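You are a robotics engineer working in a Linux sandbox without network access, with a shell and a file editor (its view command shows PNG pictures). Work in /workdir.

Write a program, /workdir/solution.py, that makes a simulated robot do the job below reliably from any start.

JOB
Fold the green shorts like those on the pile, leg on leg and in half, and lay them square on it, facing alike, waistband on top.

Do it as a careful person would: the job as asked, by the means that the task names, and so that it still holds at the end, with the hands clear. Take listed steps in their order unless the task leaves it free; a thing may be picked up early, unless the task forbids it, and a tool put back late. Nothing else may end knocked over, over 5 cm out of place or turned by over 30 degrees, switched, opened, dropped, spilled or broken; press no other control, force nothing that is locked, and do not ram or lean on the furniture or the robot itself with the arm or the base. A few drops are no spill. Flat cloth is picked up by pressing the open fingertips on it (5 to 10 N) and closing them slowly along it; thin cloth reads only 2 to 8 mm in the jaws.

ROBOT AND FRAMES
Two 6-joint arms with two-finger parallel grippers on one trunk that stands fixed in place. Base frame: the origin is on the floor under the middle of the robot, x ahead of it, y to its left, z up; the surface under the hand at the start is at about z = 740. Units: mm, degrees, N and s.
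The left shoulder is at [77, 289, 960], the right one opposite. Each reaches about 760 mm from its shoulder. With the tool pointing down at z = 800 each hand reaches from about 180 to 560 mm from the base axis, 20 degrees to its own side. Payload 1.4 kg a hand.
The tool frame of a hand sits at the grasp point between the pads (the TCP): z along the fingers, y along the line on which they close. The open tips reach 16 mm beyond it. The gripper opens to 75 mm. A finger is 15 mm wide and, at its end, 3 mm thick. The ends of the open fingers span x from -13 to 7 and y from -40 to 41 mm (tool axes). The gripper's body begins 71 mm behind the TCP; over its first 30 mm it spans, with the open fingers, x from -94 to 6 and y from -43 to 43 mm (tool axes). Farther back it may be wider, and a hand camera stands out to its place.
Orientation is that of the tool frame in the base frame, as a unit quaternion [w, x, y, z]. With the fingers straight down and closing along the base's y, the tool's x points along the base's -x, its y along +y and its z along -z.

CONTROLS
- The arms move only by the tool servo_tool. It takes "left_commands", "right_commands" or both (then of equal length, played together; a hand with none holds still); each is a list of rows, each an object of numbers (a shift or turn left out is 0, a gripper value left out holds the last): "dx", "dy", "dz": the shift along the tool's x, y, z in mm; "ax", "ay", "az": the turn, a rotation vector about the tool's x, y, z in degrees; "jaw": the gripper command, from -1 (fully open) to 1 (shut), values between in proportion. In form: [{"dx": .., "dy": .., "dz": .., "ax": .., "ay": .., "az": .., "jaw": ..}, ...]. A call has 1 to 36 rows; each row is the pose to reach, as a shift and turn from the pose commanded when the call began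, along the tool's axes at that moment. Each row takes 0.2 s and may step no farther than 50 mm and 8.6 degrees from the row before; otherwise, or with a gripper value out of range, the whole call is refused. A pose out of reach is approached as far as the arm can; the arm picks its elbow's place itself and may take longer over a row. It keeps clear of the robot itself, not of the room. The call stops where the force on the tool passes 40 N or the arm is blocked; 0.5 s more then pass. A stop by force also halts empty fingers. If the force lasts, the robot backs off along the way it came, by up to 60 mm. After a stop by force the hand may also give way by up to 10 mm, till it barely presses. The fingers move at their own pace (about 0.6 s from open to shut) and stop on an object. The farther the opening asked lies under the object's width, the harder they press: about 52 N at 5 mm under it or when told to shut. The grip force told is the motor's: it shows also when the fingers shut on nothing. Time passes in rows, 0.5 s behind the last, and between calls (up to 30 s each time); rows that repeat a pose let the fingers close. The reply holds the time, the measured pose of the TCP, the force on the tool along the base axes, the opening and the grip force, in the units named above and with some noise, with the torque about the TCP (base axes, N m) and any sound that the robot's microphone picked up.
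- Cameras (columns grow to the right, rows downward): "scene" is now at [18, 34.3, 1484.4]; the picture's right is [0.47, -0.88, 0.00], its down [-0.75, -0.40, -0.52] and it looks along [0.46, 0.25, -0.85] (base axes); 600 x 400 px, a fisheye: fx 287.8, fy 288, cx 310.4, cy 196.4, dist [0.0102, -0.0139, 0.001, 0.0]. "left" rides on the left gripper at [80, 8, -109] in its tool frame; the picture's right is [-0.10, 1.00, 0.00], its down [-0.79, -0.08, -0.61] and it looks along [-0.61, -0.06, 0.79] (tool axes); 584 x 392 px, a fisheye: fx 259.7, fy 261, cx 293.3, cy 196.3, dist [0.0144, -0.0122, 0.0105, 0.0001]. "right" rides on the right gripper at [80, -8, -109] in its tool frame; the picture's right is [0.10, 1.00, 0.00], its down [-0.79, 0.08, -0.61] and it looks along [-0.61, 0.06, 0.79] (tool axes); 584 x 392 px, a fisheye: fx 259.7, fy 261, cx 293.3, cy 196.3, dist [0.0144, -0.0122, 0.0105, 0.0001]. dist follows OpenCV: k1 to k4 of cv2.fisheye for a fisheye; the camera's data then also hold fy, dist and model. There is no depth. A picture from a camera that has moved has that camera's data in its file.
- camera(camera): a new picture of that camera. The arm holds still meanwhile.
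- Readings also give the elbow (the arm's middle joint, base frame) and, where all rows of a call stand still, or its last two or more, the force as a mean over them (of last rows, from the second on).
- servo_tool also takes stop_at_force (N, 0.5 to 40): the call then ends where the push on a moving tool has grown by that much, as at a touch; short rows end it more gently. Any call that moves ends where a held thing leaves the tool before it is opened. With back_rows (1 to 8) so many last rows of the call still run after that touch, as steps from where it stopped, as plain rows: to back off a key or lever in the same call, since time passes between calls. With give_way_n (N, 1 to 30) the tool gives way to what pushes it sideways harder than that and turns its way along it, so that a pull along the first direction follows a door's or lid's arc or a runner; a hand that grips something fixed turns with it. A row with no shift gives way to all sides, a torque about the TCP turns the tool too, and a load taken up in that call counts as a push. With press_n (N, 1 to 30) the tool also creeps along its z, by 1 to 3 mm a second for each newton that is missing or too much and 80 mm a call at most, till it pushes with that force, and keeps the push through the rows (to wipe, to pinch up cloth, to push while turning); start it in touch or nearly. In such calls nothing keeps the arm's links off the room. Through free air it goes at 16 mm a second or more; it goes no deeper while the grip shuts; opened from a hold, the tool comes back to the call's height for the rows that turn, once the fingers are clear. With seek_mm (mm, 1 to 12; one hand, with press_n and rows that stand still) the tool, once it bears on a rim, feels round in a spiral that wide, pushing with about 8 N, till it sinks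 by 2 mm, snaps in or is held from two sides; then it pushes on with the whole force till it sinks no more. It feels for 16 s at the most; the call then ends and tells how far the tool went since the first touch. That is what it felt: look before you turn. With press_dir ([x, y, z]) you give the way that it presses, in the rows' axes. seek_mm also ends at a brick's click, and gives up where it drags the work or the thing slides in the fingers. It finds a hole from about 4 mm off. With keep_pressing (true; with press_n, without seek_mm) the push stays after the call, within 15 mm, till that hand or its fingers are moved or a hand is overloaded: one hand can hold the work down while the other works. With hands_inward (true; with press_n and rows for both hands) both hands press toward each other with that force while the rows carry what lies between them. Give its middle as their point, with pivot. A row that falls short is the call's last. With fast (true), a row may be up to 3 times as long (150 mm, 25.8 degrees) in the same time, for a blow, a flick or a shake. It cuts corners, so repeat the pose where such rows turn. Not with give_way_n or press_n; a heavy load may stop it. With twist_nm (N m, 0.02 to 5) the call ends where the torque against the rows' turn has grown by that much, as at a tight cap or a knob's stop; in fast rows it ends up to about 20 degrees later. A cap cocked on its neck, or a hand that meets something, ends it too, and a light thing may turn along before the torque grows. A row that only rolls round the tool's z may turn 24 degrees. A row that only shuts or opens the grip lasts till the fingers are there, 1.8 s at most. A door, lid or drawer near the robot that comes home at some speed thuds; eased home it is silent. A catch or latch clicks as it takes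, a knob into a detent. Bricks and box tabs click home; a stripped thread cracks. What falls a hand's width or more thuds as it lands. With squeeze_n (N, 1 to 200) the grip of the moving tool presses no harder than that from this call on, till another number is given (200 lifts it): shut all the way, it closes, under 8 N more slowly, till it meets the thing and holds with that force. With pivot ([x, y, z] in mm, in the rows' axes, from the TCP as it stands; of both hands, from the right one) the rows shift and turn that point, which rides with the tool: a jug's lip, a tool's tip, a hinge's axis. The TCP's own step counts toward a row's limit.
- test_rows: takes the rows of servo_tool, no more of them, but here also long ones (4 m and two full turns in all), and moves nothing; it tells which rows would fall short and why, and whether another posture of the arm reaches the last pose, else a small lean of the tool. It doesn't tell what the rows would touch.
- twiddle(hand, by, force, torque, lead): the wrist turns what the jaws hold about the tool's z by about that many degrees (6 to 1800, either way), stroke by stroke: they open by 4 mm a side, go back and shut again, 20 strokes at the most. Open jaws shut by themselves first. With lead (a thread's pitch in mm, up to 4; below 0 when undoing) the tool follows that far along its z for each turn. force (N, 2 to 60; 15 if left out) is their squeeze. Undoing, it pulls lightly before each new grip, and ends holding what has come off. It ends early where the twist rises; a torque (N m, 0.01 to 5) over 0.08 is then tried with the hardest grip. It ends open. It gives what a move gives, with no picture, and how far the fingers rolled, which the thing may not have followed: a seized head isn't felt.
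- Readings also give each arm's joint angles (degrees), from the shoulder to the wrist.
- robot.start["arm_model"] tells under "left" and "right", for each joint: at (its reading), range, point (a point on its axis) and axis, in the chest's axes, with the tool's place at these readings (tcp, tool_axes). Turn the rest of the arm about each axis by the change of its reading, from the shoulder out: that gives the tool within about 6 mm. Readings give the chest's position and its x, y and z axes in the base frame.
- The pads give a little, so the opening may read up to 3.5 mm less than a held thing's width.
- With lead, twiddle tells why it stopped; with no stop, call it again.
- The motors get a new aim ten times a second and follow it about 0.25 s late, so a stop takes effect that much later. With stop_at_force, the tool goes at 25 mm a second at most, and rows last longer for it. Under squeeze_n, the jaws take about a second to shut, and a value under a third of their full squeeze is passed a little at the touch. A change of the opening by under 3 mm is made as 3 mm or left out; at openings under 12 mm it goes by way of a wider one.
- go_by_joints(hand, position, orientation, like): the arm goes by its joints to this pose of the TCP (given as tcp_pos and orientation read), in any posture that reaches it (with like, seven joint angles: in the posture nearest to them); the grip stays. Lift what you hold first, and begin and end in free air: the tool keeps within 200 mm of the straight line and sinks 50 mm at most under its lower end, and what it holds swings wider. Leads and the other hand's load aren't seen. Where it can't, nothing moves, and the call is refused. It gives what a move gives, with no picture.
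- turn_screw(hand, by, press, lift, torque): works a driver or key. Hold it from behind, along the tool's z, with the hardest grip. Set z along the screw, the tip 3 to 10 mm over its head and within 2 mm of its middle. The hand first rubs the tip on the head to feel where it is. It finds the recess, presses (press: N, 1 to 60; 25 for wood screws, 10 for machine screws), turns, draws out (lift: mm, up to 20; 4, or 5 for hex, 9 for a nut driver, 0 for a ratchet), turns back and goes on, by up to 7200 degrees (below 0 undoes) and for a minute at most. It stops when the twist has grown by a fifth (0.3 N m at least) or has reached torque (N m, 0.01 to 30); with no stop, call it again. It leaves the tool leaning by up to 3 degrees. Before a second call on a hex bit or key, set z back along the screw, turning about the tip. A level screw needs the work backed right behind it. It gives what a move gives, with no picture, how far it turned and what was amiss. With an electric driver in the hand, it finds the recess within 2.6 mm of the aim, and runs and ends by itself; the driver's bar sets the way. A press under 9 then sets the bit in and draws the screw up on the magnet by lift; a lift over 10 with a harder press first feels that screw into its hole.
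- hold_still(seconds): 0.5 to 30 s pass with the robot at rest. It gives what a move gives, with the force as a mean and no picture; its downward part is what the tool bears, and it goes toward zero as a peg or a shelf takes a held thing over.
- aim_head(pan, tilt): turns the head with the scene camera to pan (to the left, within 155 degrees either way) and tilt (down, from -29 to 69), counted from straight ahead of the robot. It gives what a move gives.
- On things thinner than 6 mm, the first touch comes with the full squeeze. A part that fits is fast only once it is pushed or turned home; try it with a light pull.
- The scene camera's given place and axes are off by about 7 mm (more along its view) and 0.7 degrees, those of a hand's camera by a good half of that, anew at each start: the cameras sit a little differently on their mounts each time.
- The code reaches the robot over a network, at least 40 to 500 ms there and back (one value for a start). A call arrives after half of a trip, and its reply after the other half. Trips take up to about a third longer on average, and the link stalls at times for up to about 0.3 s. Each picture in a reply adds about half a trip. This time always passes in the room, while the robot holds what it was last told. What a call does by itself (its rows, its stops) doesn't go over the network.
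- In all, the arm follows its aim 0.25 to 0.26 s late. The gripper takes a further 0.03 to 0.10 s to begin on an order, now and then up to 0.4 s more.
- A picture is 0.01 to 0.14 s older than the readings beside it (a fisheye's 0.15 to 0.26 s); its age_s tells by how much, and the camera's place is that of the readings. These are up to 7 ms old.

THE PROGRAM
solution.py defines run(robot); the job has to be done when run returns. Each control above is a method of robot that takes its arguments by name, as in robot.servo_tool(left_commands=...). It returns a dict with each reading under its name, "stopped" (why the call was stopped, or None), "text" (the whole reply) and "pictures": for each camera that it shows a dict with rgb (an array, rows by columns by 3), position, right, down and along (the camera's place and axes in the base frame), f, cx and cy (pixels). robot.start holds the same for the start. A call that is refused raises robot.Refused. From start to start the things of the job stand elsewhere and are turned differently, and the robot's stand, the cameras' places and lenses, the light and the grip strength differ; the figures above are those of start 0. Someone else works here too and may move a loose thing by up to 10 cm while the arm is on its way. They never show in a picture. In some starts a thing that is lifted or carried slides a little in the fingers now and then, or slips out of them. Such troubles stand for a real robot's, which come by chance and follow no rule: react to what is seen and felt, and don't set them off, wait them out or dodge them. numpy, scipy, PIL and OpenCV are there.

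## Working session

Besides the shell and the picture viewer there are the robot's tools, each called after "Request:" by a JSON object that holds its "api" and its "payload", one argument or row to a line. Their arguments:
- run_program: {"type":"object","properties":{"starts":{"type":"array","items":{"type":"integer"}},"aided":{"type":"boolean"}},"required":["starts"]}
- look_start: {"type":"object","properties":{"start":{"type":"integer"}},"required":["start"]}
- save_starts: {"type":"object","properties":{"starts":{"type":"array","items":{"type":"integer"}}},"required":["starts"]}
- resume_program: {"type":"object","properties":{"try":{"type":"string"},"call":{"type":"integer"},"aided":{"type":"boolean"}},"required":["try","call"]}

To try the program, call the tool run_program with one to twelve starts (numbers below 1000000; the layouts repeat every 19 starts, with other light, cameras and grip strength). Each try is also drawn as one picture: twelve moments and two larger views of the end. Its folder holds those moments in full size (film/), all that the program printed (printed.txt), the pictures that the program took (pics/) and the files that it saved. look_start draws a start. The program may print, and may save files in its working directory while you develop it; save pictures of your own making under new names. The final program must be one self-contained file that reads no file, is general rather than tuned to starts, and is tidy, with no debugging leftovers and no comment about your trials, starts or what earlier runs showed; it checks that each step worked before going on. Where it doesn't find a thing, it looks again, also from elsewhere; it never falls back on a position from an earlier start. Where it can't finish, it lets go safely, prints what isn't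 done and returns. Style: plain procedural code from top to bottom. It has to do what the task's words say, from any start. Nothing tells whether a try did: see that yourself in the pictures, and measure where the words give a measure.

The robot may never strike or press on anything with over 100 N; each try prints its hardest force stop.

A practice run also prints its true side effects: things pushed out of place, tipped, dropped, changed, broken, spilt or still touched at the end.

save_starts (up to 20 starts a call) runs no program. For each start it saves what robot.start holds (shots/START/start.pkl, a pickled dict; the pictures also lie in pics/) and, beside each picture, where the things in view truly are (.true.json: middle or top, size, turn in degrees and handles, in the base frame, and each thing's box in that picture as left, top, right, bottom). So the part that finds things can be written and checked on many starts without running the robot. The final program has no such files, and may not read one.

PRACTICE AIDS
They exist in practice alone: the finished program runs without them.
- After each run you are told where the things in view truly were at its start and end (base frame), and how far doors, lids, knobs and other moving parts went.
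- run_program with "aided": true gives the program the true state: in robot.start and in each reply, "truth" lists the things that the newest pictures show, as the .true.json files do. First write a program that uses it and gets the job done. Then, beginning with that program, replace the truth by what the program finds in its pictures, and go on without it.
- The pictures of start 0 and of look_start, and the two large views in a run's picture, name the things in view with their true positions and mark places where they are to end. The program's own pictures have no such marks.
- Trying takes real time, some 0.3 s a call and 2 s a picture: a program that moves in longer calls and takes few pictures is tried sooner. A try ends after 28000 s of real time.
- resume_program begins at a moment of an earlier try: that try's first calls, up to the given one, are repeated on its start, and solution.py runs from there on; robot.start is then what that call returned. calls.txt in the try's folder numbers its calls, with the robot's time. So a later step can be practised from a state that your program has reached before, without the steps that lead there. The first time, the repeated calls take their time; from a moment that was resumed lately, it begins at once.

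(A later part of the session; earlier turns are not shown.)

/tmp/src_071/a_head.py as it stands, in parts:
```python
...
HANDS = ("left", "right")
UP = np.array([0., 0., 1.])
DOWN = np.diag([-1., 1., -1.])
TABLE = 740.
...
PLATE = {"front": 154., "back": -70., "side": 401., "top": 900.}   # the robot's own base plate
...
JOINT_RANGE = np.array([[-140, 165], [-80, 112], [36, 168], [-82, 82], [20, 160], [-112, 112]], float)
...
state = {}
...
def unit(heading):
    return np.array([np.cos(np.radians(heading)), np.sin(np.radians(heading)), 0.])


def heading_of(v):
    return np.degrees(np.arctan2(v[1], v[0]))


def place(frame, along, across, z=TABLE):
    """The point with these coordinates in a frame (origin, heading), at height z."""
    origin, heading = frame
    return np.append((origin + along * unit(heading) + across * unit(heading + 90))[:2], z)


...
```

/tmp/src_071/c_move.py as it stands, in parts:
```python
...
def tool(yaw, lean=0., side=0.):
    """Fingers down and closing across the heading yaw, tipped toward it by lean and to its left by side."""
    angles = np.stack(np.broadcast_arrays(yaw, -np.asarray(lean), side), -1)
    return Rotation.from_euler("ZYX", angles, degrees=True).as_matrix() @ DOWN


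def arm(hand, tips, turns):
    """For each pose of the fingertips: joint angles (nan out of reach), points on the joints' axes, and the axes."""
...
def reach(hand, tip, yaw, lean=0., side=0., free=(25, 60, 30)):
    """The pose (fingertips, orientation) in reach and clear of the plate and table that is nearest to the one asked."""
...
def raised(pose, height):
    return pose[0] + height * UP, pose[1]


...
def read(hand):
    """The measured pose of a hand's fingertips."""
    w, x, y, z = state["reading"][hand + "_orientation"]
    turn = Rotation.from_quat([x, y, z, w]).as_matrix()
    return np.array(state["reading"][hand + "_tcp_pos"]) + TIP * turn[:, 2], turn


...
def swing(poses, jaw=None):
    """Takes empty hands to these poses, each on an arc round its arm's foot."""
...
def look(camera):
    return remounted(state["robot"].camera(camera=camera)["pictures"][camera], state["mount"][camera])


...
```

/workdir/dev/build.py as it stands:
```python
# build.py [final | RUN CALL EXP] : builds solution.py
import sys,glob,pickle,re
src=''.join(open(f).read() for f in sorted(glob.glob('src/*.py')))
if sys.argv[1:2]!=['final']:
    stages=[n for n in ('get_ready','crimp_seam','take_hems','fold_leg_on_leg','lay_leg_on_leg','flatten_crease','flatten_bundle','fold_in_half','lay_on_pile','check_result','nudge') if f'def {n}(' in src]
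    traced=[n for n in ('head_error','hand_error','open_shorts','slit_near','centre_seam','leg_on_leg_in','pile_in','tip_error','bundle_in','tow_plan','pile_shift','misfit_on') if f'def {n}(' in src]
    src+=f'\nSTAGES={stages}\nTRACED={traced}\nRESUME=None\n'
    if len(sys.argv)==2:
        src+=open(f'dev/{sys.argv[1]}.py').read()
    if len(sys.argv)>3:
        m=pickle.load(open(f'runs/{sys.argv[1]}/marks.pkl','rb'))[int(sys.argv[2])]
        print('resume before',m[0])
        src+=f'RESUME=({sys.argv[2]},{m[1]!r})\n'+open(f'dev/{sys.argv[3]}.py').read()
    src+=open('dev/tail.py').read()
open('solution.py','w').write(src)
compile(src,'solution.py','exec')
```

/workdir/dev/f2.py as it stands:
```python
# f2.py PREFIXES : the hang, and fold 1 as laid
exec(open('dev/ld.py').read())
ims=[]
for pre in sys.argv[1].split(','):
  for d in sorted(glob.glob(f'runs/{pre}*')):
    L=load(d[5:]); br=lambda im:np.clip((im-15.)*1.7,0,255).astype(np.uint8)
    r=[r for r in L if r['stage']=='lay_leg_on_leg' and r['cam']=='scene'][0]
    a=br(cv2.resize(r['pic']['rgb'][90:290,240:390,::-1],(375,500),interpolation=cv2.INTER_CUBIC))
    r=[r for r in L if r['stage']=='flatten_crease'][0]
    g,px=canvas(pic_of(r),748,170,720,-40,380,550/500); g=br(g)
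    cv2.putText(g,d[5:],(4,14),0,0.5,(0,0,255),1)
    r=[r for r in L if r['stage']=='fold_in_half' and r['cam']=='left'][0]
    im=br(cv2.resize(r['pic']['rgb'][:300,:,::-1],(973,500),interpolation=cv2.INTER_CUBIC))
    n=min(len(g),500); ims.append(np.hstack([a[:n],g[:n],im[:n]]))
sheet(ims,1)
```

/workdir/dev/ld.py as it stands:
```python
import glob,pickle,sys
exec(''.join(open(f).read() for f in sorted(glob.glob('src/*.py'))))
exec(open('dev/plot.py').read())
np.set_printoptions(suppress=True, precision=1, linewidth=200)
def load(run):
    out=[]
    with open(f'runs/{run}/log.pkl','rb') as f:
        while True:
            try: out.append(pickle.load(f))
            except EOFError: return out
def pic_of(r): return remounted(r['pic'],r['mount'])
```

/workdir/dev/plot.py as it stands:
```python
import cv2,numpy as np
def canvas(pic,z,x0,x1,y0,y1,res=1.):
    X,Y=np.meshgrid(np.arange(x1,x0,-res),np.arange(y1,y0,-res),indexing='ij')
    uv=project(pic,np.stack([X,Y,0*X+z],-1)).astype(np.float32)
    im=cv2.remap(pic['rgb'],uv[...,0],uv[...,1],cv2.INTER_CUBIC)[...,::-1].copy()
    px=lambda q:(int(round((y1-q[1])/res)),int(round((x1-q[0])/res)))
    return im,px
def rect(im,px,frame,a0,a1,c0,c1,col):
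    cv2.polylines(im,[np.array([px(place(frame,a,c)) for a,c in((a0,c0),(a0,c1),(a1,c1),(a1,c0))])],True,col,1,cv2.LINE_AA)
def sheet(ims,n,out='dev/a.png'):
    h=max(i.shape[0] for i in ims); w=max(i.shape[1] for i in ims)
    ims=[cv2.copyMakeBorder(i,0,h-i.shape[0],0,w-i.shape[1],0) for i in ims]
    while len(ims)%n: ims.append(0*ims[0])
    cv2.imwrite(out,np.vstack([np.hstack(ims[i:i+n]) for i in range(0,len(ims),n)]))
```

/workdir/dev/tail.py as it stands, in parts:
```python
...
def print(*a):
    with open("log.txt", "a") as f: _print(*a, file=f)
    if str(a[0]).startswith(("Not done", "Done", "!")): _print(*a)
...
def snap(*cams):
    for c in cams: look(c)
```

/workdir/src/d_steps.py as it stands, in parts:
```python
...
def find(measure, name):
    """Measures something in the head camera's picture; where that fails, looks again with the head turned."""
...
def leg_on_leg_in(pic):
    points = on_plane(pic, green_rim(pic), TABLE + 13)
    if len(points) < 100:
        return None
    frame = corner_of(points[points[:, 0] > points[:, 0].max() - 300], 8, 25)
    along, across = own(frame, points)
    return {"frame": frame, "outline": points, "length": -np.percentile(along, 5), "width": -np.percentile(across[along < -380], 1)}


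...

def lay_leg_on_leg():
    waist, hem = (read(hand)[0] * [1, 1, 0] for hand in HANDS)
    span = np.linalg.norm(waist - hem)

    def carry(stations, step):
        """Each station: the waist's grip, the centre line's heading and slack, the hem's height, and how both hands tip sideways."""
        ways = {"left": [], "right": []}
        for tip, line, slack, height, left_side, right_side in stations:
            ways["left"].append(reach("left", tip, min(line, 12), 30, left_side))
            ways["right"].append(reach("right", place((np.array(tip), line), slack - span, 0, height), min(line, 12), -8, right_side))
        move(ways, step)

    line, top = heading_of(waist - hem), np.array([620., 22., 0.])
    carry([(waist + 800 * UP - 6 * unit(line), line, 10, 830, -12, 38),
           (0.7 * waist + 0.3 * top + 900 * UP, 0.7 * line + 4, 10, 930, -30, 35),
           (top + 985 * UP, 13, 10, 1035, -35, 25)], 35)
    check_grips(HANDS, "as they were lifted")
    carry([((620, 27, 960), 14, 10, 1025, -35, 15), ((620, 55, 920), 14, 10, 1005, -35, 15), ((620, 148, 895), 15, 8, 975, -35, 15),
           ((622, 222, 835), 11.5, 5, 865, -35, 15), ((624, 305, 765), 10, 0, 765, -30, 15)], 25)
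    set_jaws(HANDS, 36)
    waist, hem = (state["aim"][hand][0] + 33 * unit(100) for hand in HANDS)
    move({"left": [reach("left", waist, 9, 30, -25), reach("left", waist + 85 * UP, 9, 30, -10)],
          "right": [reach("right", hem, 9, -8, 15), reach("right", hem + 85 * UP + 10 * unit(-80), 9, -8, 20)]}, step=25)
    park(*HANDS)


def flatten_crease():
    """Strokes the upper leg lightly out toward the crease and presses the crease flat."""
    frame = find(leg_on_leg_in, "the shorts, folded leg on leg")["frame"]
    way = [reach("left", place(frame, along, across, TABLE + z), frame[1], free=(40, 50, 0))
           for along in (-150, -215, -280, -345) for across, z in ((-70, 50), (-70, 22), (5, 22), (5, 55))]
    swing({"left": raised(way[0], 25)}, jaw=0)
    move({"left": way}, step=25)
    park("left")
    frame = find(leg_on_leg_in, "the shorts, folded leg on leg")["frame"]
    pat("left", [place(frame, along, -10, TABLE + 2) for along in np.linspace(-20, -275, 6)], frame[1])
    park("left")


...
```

View /workdir/dev/a.png

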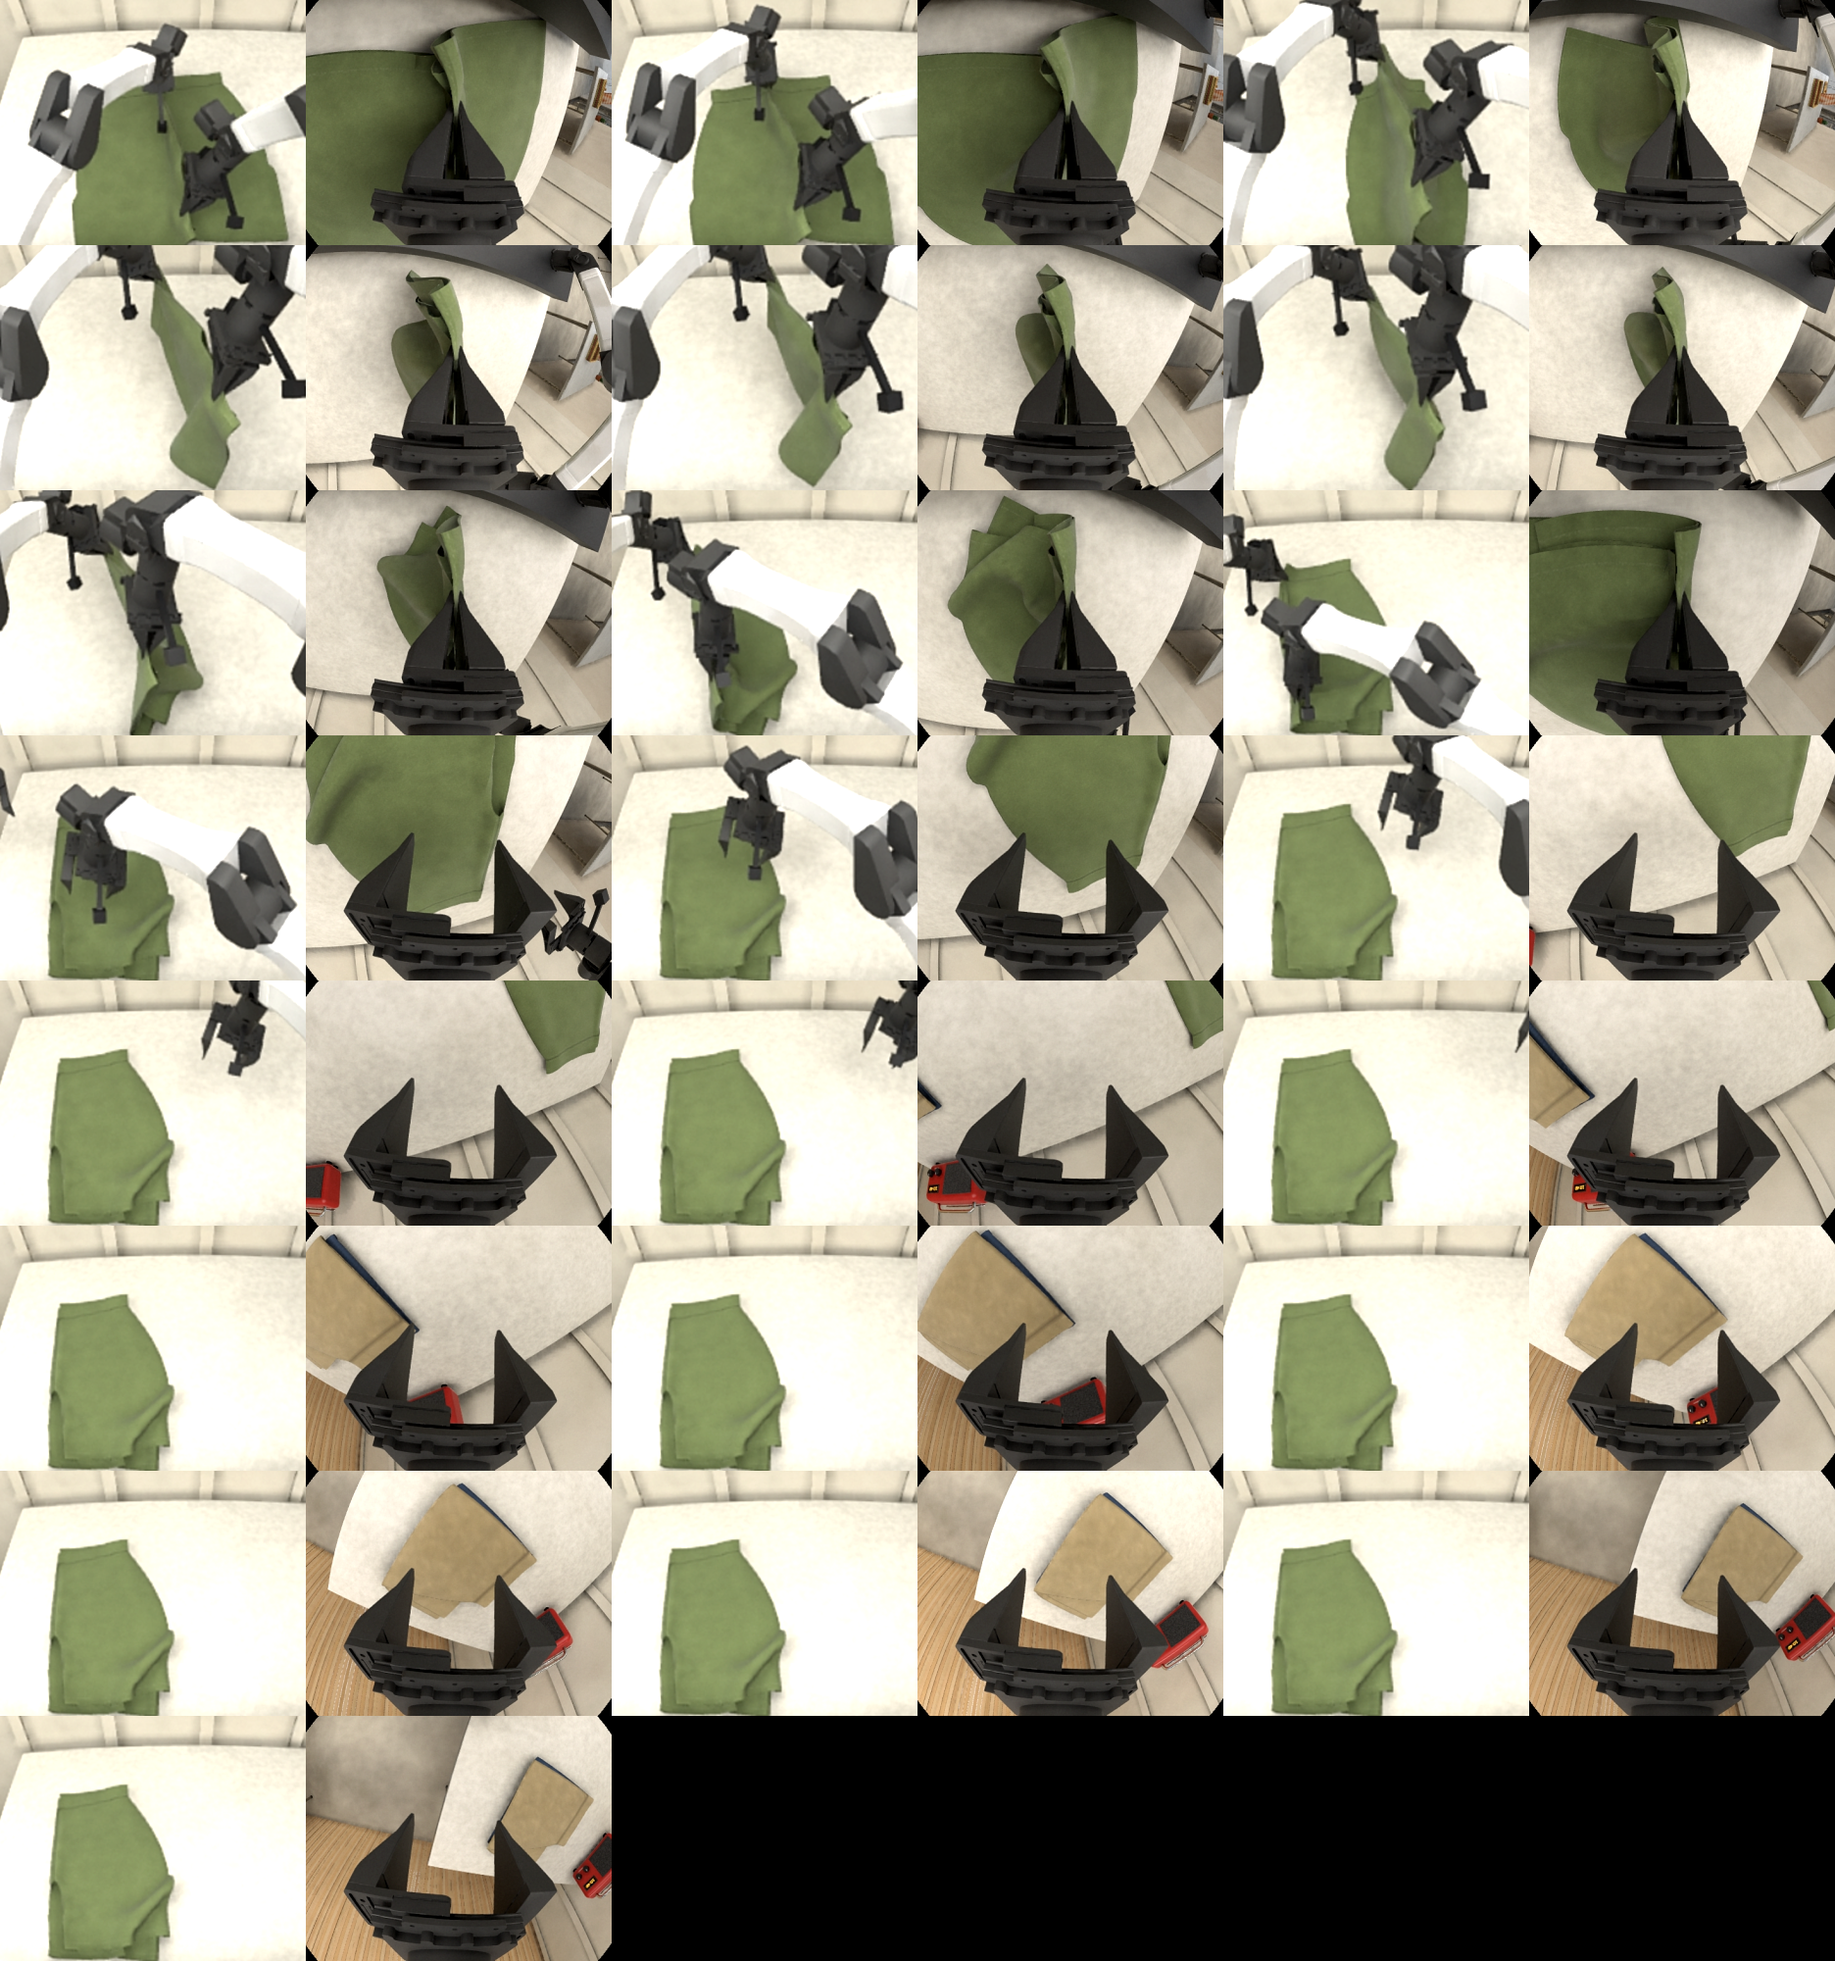

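```bash
cd /workdir && for d in runs/05[5-9]* runs/06[0-8]* runs/07[01]*; do echo "$d"; grep -E "TRUTH green" $d/log.txt | grep -E "'top_z': 10[0-9][0-9]" | head -1 | cut -c28-200; grep -E "TRUTH green" $d/log.txt | tail -1 | cut -c28-200; done; python3 dev/f2.py 060,064,066,070
```

```text
runs/055_start2
{'centre': [447, 169, 746], 'top_z': 767, 'own_corners': [[223, 18, 741], [227, -20, 746], [689, 132, 758], [681, 151, 741]], 'neck': [663, 326, 748]}
runs/056_start13
{'centre': [433, -26, 903], 'top_z': 1047, 'own_corners': [[176, -48, 786], [202, -86, 788], [648, 20, 812], [634, 77, 818]], 'neck': [656, 40, 1002]}
{'centre': [440, 175, 746], 'top_z': 775, 'own_corners': [[213, 5, 741], [223, -12, 749], [680, 131, 762], [677, 146, 742]], 'neck': [663, 323, 748]}
runs/057_start13
{'centre': [446, 175, 746], 'top_z': 774, 'own_corners': [[219, 7, 741], [229, -14, 747], [685, 136, 766], [683, 149, 743]], 'neck': [666, 329, 749]}
runs/058_start2
{'centre': [446, 172, 746], 'top_z': 765, 'own_corners': [[222, 2, 741], [220, -13, 751], [687, 131, 761], [681, 146, 743]], 'neck': [666, 325, 749]}
runs/059_start13
{'centre': [443, 190, 746], 'top_z': 775, 'own_corners': [[226, 4, 741], [237, -1, 762], [673, 171, 775], [682, 166, 745]], 'neck': [660, 348, 743]}
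runs/060_start1
{'centre': [431, -26, 890], 'top_z': 1047, 'own_corners': [[187, -108, 784], [200, -131, 779], [649, 3, 790], [633, 59, 781]], 'neck': [675, 36, 962]}
{'centre': [451, 175, 747], 'top_z': 767, 'own_corners': [[217, 13, 741], [235, -17, 741], [692, 138, 764], [690, 138, 743]], 'neck': [676, 320, 747]}
runs/061_start13
{'centre': [438, 140, 744], 'top_z': 778, 'own_corners': [[179, 391, 743], [188, -127, 744], [674, -50, 746], [671, 341, 750]], 'neck': [683, 146, 742]}
runs/062_start13
{'centre': [417, 136, 751], 'top_z': 832, 'own_corners': [[141, 347, 744], [159, -85, 743], [651, -51, 745], [634, 333, 750]], 'neck': [672, 145, 742]}
runs/063_start13
{'centre': [445, 175, 746], 'top_z': 768, 'own_corners': [[219, 7, 741], [229, -15, 747], [684, 138, 768], [683, 150, 744]], 'neck': [663, 330, 748]}
runs/064_start2
{'centre': [445, 172, 746], 'top_z': 768, 'own_corners': [[222, 2, 741], [220, -13, 751], [686, 133, 763], [681, 147, 743]], 'neck': [664, 327, 749]}
runs/065_start2
{'centre': [416, -30, 890], 'top_z': 1047, 'own_corners': [[158, -43, 785], [166, -79, 795], [630, -11, 786], [619, 58, 784]], 'neck': [661, 42, 966]}
{'centre': [445, 172, 747], 'top_z': 778, 'own_corners': [[223, 0, 741], [220, -14, 757], [687, 130, 759], [681, 147, 742]], 'neck': [668, 325, 750]}
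runs/066_start2
{'centre': [438, -25, 884], 'top_z': 1045, 'own_corners': [[176, -55, 789], [205, -92, 793], [647, 8, 785], [644, 64, 785]], 'neck': [667, 47, 970]}
{'centre': [455, 168, 747], 'top_z': 778, 'own_corners': [[237, -10, 741], [238, -20, 748], [697, 133, 759], [688, 150, 741]], 'neck': [670, 326, 752]}
runs/067_start2
{'centre': [445, 175, 746], 'top_z': 770, 'own_corners': [[222, 2, 741], [221, -7, 758], [684, 139, 765], [681, 148, 743]], 'neck': [665, 329, 745]}
runs/068_start13
{'centre': [445, 176, 746], 'top_z': 772, 'own_corners': [[219, 7, 741], [229, -14, 749], [684, 139, 769], [683, 149, 744]], 'neck': [665, 329, 748]}
runs/070_start2
{'centre': [428, -21, 885], 'top_z': 1048, 'own_corners': [[163, -60, 800], [165, -98, 810], [643, 5, 780], [632, 67, 780]], 'neck': [667, 47, 964]}
{'centre': [444, 178, 747], 'top_z': 783, 'own_corners': [[217, 14, 741], [211, 4, 760], [685, 127, 756], [674, 149, 741]], 'neck': [670, 322, 752]}
runs/071_start13
{'centre': [431, -19, 900], 'top_z': 1047, 'own_corners': [[167, -45, 795], [171, -83, 800], [652, 16, 812], [643, 72, 814]], 'neck': [664, 41, 1000]}
{'centre': [446, 179, 747], 'top_z': 774, 'own_corners': [[214, 42, 741], [216, -1, 742], [688, 132, 760], [678, 150, 741]], 'neck': [670, 326, 749]}Traceback (most recent call last):
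  File "/workdir/dev/f2.py", line 9, in <module>
    r=[r for r in L if r['stage']=='flatten_crease'][0]
      ~~~~~~~~~~~~~~~~~~~~~~~~~~~~~~~~~~~~~~~~~~~~~~^^^
IndexError: list index out of range
```

```bash
cd /workdir && cat dev/slack.py; cat > dev/x13.py <<'E'
def resumed(*a):
    global check_grips
    def check_grips(*a): snap("scene", "right")
    lay_leg_on_leg()
    state["stage"]="flatten_crease"
    folded = find(leg_on_leg_in, "the shorts, folded leg on leg")
    state["stage"]="fold_in_half"
    pose = reach("left", place(folded["frame"],-250,-28,TABLE+4), folded["frame"][1] - 90, 18, free=(12, 50, 0))
    swing({"left": raised(pose, 90)})
    look("left")
E
python3 dev/slack.py 0 -5 -10 -10 -10 -10 -10 -10; python3 dev/build.py 072_start2 46 x13
```

```text
import re,sys
v=sys.argv[1:9]
s=open('src/d_steps.py').read()
for pat,x in zip((r'(unit\(line\), line, )-?\d+(, 830)',r'(line \+ 4, )-?\d+(, 930)',r'(UP, 13, )-?\d+(, 1035)',r'(\), 14, )-?\d+(, 1025)',r'(\), 14, )-?\d+(, 1005)',r'(\), 15, )-?\d+(, 975)',r'(\), 11.5, )-?\d+(, 865)',r'(\), 10, )-?\d+(, 765)'),v):
    s,n=re.subn(pat,lambda m:m.group(1)+x+m.group(2),s); assert n==1,pat
open('src/d_steps.py','w').write(s)
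resume before lay_leg_on_leg
```

Request:
{"api": "resume_program", "payload": {
  "try": "072_start2",
  "call": 46,
  "aided": true
}}

```text
start 2: the program ran to its end; ended at 98 s after 10 calls; force stops 0; side effects: none; picture: runs/074_start2/film.png
truly, at the start (base frame, mm): green shorts middle [458.0, 16.0, 743.0], its own corners (two of the hem, then the upper outer ends) [[170.0, 288.0, 746.0], [277.0, -337.0, 746.0], [729.0, -139.0, 747.0], [663.0, 248.0, 751.0]], the middle of its top edge [697.0, 56.0, 742.0], 100% lying open
truly, at the end (base frame, mm): green shorts middle [437.0, 177.0, 746.0], its own corners (two of the hem, then the upper outer ends) [[192.0, 27.0, 742.0], [247.0, 8.0, 751.0], [683.0, 121.0, 755.0], [667.0, 144.0, 749.0]], the middle of its top edge [663.0, 316.0, 757.0], 52% lying open; folded beige shorts middle [407.0, -653.0, 764.0], turned -92.0 degrees; folded blue shorts middle [399.0, -652.0, 748.0], turned -95.0 degrees
```

```bash
cd /workdir && grep -E "servo|TRUTH green|leg_on" runs/074_start2/log.txt | cut -c1-200; python3 dev/f2.py 074
```

```text
===== lay_leg_on_leg after call 46
  47 servo t=74.5 [59s] L [610  21 964] [ 10  32 -33] F=[-2 -1 -1] M=0.03 w=7.0 g=42 | R [ 264  -59 1024] [11 -2 24] F=[ 1  0 -4] M=-0.03 w=3.9 g=56  
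        TRUTH green shorts {'centre': [413, -32, 894], 'top_z': 1045, 'own_corners': [[178, -101, 776], [226, -70, 770], [626, -11, 781], [610, 38, 784]], 'neck': [654, 32, 968]}
        TRUTH green shorts {'centre': [414, -28, 894], 'top_z': 1045, 'own_corners': [[195, -78, 768], [231, -41, 769], [626, -10, 781], [610, 39, 784]], 'neck': [654, 32, 968]}
  50 servo t=80.6 [74s] L [616 297 766] [ 10  29 -30] F=[-5 -2  1] M=0.01 w=7.0 g=41 | R [261 241 774] [ 8 -7 25] F=[-1  0  1] M=0.06 w=3.9 g=55  
  51 servo t=82.0 [24s] L [619 300 767] [ 10  29 -30] F=[-2 -1  0] M=-0.00 w=36.0 g=0 | R [261 242 772] [ 8 -7 25] F=[0 0 1] M=0.01 w=35.9 g=0  
  52 servo t=84.3 [29s] L [616 338 839] [  9  29 -10] F=[2 0 0] M=-0.00 w=36.0 g=0 | R [251 258 838] [ 9  6 24] F=[ 3  4 -1] M=-0.00 w=35.9 g=0  
  53 servo t=91.5 [11s] L [ 92 595 998] [75  0 -1] F=[1 1 0] M=-0.01 w=75.0 g=0 | R [  93 -595  997] [-75   0   1] F=[ 1 -2  1] M=-0.03 w=74.9 g=0  
        TRUTH green shorts {'centre': [437, 177, 746], 'top_z': 779, 'own_corners': [[192, 27, 742], [247, 8, 751], [683, 121, 755], [667, 144, 749]], 'neck': [663, 316, 757]}
      leg_on_leg_in {'frame': [[661.7, 318.0, 0.0], 3.0], 'length': 480.9, 'width': 285.6}
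  55 servo t=97.5 [9s] L [412 280 837] [-86  17   0] F=[-3  0  0] M=-0.01 w=75.0 g=0  
```

View /workdir/dev/a.png

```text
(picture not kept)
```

```bash
cd /workdir && python3 dev/slack.py 10 10 10 10 10 8 5 0 && cat > dev/k1.py <<'E'
exec(open('dev/ld.py').read())
def ok(hand,tip,yaw,lean,side):
    turns=tool(yaw,lean,side); tip=np.array(tip,float)
    a=arm(hand,tip,turns)[0]
    f=np.nan_to_num(np.maximum(JOINT_RANGE[:,0]-a,a-JOINT_RANGE[:,1]),nan=300).clip(0).sum(1)
    for part, room in (((80, 0, -125), 50), ((-44, 0, -116), 70), ((-44, 0, -186), 60)):
        x, y, z = (tip + turns @ np.array(part, float)).T
        outside = np.stack([x - PLATE["front"] + 4, abs(y) - PLATE["side"] - 14, abs(z - PLATE["top"] + 38) - 33], 1)
        f += (room - np.linalg.norm(outside.clip(0), axis=1)).clip(0) + (TABLE + 38 - z).clip(0)
    return f==0
if __name__=='__main__':
  S=np.arange(-60,61,2.5)
  for lean in (-8,10,25):
    print('right hand, yaw 15, lean',lean,': least side; rows z, cols y')
    for x in (265,290):
      print(' x',x, ' '.join(f'{y:5d}' for y in range(-200,261,40)))
      for z in (765,800,860,920,975,1025):
        row=[]
        for y in range(-200,261,40):
            m=ok('right',(x,y,z),15+0*S,lean+0*S,S); row.append(f'{S[m].min():5.0f}' if m.any() else '    -')
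        print(f'  {z:4d}',' '.join(row))
  print('left hand, yaw 15, side -30: least lean')
  for x in (560,590,620,640):
      print(' x',x, ' '.join(f'{y:5d}' for y in range(-120,341,40)))
      for z in (765,860,920,985):
        row=[]
        for y in range(-120,341,40):
            m=ok('left',(x,y,z),15+0*S,S,-30+0*S); row.append(f'{S[m].min():5.0f}' if m.any() else '    -')
        print(f'  {z:4d}',' '.join(row))
E
python3 dev/k1.py
```

```text
right hand, yaw 15, lean -8 : least side; rows z, cols y
 x 265  -200  -160  -120   -80   -40     0    40    80   120   160   200   240
   765    -8    -8    -8    -8    -8    -8    -8    -8     0    12    22    32
   800   -22   -22   -22   -22   -22   -22   -15    -8     2    12    22    35
   860   -52   -42   -35   -28   -20   -12    -5     0     8    18    28    38
   920   -32   -22   -15   -10    -5     0     5    10    18    25    32    42
   975     -    12    10    12    12    15    18    20    25    32    40    48
  1025     -     -     -    38    30    30    30    30    35    40    45    52
 x 290  -200  -160  -120   -80   -40     0    40    80   120   160   200   240
   765   -48   -48   -48   -40   -32   -22   -15    -5     5    18    28    38
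   800   -48   -48   -45   -35   -28   -20   -10    -2     8    18    28    40
   860   -52   -42   -32   -25   -18   -10    -2     5    12    22    32    42
   920   -32   -22   -12    -8     0     5    10    15    20    30    38    48
   975     -    25    18    15    18    20    22    25    30    38    45    52
  1025     -     -     -    45    35    32    32    35    38    45    50    58
right hand, yaw 15, lean 10 : least side; rows z, cols y
 x 265  -200  -160  -120   -80   -40     0    40    80   120   160   200   240
   765    50    50    50    50    50    50    50    50    50    50    50    50
   800    50    50    50    50    50    50    50    50    50    50    50    50
   860   -35   -35   -35   -35   -35   -28   -22   -15    -8     2    12    22
   920   -48   -40   -35   -30   -22   -18   -12    -5     0    10    20    28
   975   -30   -25   -20   -15   -10    -5     0     5    10    18    28    35
  1025    -2    -2     0     2     5     8    10    15    20    28    35    42
 x 290  -200  -160  -120   -80   -40     0    40    80   120   160   200   240
   765    12    12    12    12    12    12    12    12    12    12    12    20
   800    10    10    10    10    10    10    10    10    10    10    10    22
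   860   -40   -40   -40   -40   -32   -28   -20   -12    -5     5    15    28
   920   -50   -42   -35   -30   -22   -18   -10    -5     2    12    22    32
   975   -32   -25   -20   -15   -10    -5     0     5    12    20    30    40
  1025    -8    -2     0     2     5     8    12    18    22    30    40    48
right hand, yaw 15, lean 25 : least side; rows z, cols y
 x 265  -200  -160  -120   -80   -40     0    40    80   120   160   200   240
   765    55    55    55    55    55    55    55    55    55    55    55    55
   800     -     -     -     -     -     -     -     -     -     -     -     -
   860     -     -     -     -     -     -     -     -     -     -     -     -
   920   -52   -48   -42   -38   -32   -28   -22   -18   -10    -2     8    18
   975   -40   -35   -30   -28   -22   -18   -12    -8    -2     5    15    25
  1025   -28   -22   -18   -15   -12    -8    -5     0     5    12    22    32
 x 290  -200  -160  -120   -80   -40     0    40    80   120   160   200   240
   765    40    40    40    40    40    40    40    40    40    40    40    40
   800    40    40    40    40    40    40    40    40    40    40    40    40
   860    18    18    18    18    18    18    18    18    18    18    18    18
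   920   -55   -48   -42   -38   -32   -28   -22   -18   -10     0    10    20
   975   -45   -38   -32   -28   -22   -18   -12    -8    -2     8    18    28
  1025   -32   -25   -22   -18   -12    -8    -5     0     8    15    25    35
left hand, yaw 15, side -30: least lean
 x 560  -120   -80   -40     0    40    80   120   160   200   240   280   320
   765    22    15     8     2     0    -2    -2    -2    -2    -2     0     2
   860    28    20    12     8     5     2     0     0     0     2     5     8
   920    35    28    20    15    10     8     8     5     5     8    10    12
   985    45    38    30    25    20    18    15    15    15    15    18    20
 x 590  -120   -80   -40     0    40    80   120   160   200   240   280   320
   765    32    25    18    12     8     5     5     5     5     5     8    10
   860    38    30    22    18    12    10    10     8     8    10    12    15
   920    45    35    28    22    20    18    15    15    15    15    18    20
   985    52    45    38    32    28    25    22    22    22    22    25    25
 x 620  -120   -80   -40     0    40    80   120   160   200   240   280   320
   765    42    35    28    22    18    15    12    12    12    12    15    18
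   860    48    38    30    25    22    20    18    18    18    18    18    20
   920    52    42    38    32    28    25    22    22    22    22    22    25
   985    60    52    45    40    35    32    30    30    28    30    30    32
 x 640  -120   -80   -40     0    40    80   120   160   200   240   280   320
   765     -    40    32    28    22    20    18    18    18    18    20    22
   860    52    45    38    32    28    25    22    22    22    22    22    25
   920    58    50    42    38    32    30    28    28    25    28    28    30
   985     -    58    50    45    40    38    35    32    32    32    35    38
```

```bash
cd /workdir && python3 - <<'E'
p='src/d_steps.py'; s=open(p).read()
old=s[s.index('def lay_leg_on_leg'):s.index('def flatten_crease')]
new='''def lay_leg_on_leg():
    waist, hem = (read(hand)[0] * [1, 1, 0] for hand in HANDS)
    span = np.linalg.norm(waist - hem)

    def carry(stations, step):
        """Each station: the waist's grip, the centre line's heading and slack, the hem's height, and how both hands tip."""
        ways = {"left": [], "right": []}
        for tip, line, slack, height, left_side, right_lean, right_side in stations:
            ways["left"].append(reach("left", tip, line, 30, left_side, (10, 60, 20)))
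            ways["right"].append(reach("right", place((np.array(tip), line), slack - span, 0, height), line, right_lean, right_side, (15, 30, 50)))
        move(ways, step)

    line, top = heading_of(waist - hem), np.array([607., -75., 0.])
    carry([(waist + 800 * UP - 6 * unit(line), line, 10, 830, -12, -8, -10),
           (0.8 * waist + 0.2 * top + 900 * UP, 0.8 * line + 4, 10, 930, -30, 10, -20),
           (0.5 * waist + 0.5 * top + 980 * UP, 0.5 * line + 10, 10, 1030, -35, 22, -25),
           (top + 985 * UP, 21, 10, 1030, -35, 22, -25)], 35)
    check_grips(HANDS, "as they were lifted")
    carry([((607, -70, 960), 22, 10, 1020, -35, 20, -25), ((608, -42, 920), 22, 10, 1000, -35, 18, -25), ((610, 50, 895), 23, 8, 970, -35, 15, -25),
           ((613, 128, 835), 22, 5, 865, -35, 5, -25), ((617, 210, 765), 21, 0, 765, -30, -6, -20)], 25)
    set_jaws(HANDS, 36)
    waist, hem = (state["aim"][hand][0] + 33 * unit(100) for hand in HANDS)
    move({"left": [reach("left", waist, 20, 30, -25), reach("left", waist + 85 * UP, 20, 30, -10)],
          "right": [reach("right", hem, 15, -8, 0), reach("right", hem + 85 * UP + 10 * unit(-80), 15, -8, 10)]}, step=25)
    park(*HANDS)


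'''
s=s.replace(old,new).replace("points[:, 0].max() - 300], 8, 25)","points[:, 0].max() - 300], 18, 25)")
open(p,'w').write(s)
E
cat > dev/dry.py <<'E'
exec(open('dev/ld.py').read())
def eul(R): return (Rotation.from_matrix(R @ DOWN).as_euler("ZYX", degrees=True) * [1, -1, 1]).round()
def move(ways,*a,**k):
    for ps in zip(*ways.values()): print(' | '.join(f'{h[0]} {p[0].round()} {eul(p[1])}' for h,p in zip(ways,ps)))
    for h in ways: state['aim'][h]=ways[h][-1]
    print(); return True
def check_grips(*a): pass
def set_jaws(*a): pass
def park(*a): pass
for P in (dict(left=(625,141,747),right=(257,134,774)),dict(left=(621,34,751),right=(259,-8,779))):
    state['aim']={}
    def read(h): return np.array(P[h],float),None
    lay_leg_on_leg()
E
python3 dev/dry.py
```

```text
l [619. 141. 800.] [  1.  30. -12.] | r [261. 134. 830.] [ 1. -8.  2.]
l [621.  98. 900.] [  5.  30. -30.] | r [265.  67. 930.] [ 5. 10. -5.]
l [616.  33. 980.] [ 11.  32. -35.] | r [ 264.  -33. 1030.] [ 11.  27. -10.]
l [607. -75. 985.] [ 21.  40. -38.] | r [ 273. -203. 1030.] [ 21.  22. -25.]

l [607. -70. 960.] [ 22.  38. -35.] | r [ 275. -204. 1020.] [ 22.  20. -25.]
l [608. -42. 920.] [ 22.  30. -35.] | r [ 276. -176. 1000.] [ 22.  18. -25.]
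l [610.  50. 895.] [ 23.  30. -35.] | r [279. -91. 970.] [ 23.  15. -25.]
l [613. 128. 835.] [ 22.  30. -35.] | r [276.  -8. 865.] [ 22.   5. -25.]
l [617. 210. 765.] [ 21.  30. -30.] | r [273.  78. 765.] [ 21.  -6. -10.]

l [611. 242. 765.] [ 20.  30. -25.] | r [268. 111. 765.] [15. -8.  0.]
l [611. 242. 850.] [ 20.  30. -10.] | r [269. 101. 850.] [15. -8. 10.]

l [615.  33. 800.] [  7.  30. -12.] | r [263.  -8. 830.] [  7.  -8. -10.]
l [618.  12. 900.] [  9.  30. -30.] | r [268. -45. 930.] [  9.  10. -20.]
l [614. -20. 980.] [ 13.  37. -35.] | r [ 269. -102. 1030.] [ 13.  25. -15.]
l [607. -75. 985.] [ 21.  40. -38.] | r [ 276. -202. 1030.] [ 21.  22. -25.]

l [607. -70. 960.] [ 22.  38. -35.] | r [ 278. -203. 1020.] [ 22.  20. -25.]
l [608. -42. 920.] [ 22.  30. -35.] | r [ 279. -175. 1000.] [ 22.  18. -25.]
l [610.  50. 895.] [ 23.  30. -35.] | r [282. -89. 970.] [ 23.  15. -25.]
l [613. 128. 835.] [ 22.  30. -35.] | r [280.  -7. 865.] [ 22.   5. -25.]
l [617. 210. 765.] [ 21.  30. -30.] | r [277.  79. 765.] [ 21.  -6. -10.]

l [611. 242. 765.] [ 20.  30. -25.] | r [271. 112. 765.] [15. -8.  0.]
l [611. 242. 850.] [ 20.  30. -10.] | r [273. 102. 850.] [15. -8. 10.]
```

```bash
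cd /workdir && python3 - <<'E'
s=open('dev/f2.py').read()
s=s.replace("r['pic']['rgb'][90:290,240:390,::-1]","r['pic']['rgb'][70:300,265:437,::-1]").replace("748,170,720,-40,380,550/500","748,170,720,-200,280,550/500")
s=s.replace("[:300,:,::-1],(973,500)","[:300,:,::-1],(973,500)")
open('dev/f2.py','w').write(s)
E
python3 dev/build.py 069_start13 33 x13
```

```text
resume before lay_leg_on_leg
```

Request:
{"api": "resume_program", "payload": {
  "try": "069_start13",
  "call": 33,
  "aided": true
}}

```text
start 13: the program ran to its end; ended at 75 s after 10 calls; force stops 0; side effects: none; picture: runs/075_start13/film.png
truly, at the start (base frame, mm): green shorts middle [456.0, 137.0, 743.0], its own corners (two of the hem, then the upper outer ends) [[204.0, 443.0, 746.0], [233.0, -190.0, 746.0], [706.0, -50.0, 747.0], [688.0, 342.0, 751.0]], the middle of its top edge [698.0, 148.0, 742.0], 100% lying open
truly, at the end (base frame, mm): green shorts middle [461.0, 68.0, 747.0], its own corners (two of the hem, then the upper outer ends) [[260.0, -117.0, 741.0], [257.0, -145.0, 746.0], [710.0, 45.0, 744.0], [685.0, 100.0, 741.0]], the middle of its top edge [666.0, 232.0, 754.0], 52% lying open; folded beige shorts middle [364.0, -491.0, 764.0], turned -112.0 degrees; folded blue shorts middle [370.0, -477.0, 748.0], turned -115.0 degrees
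```

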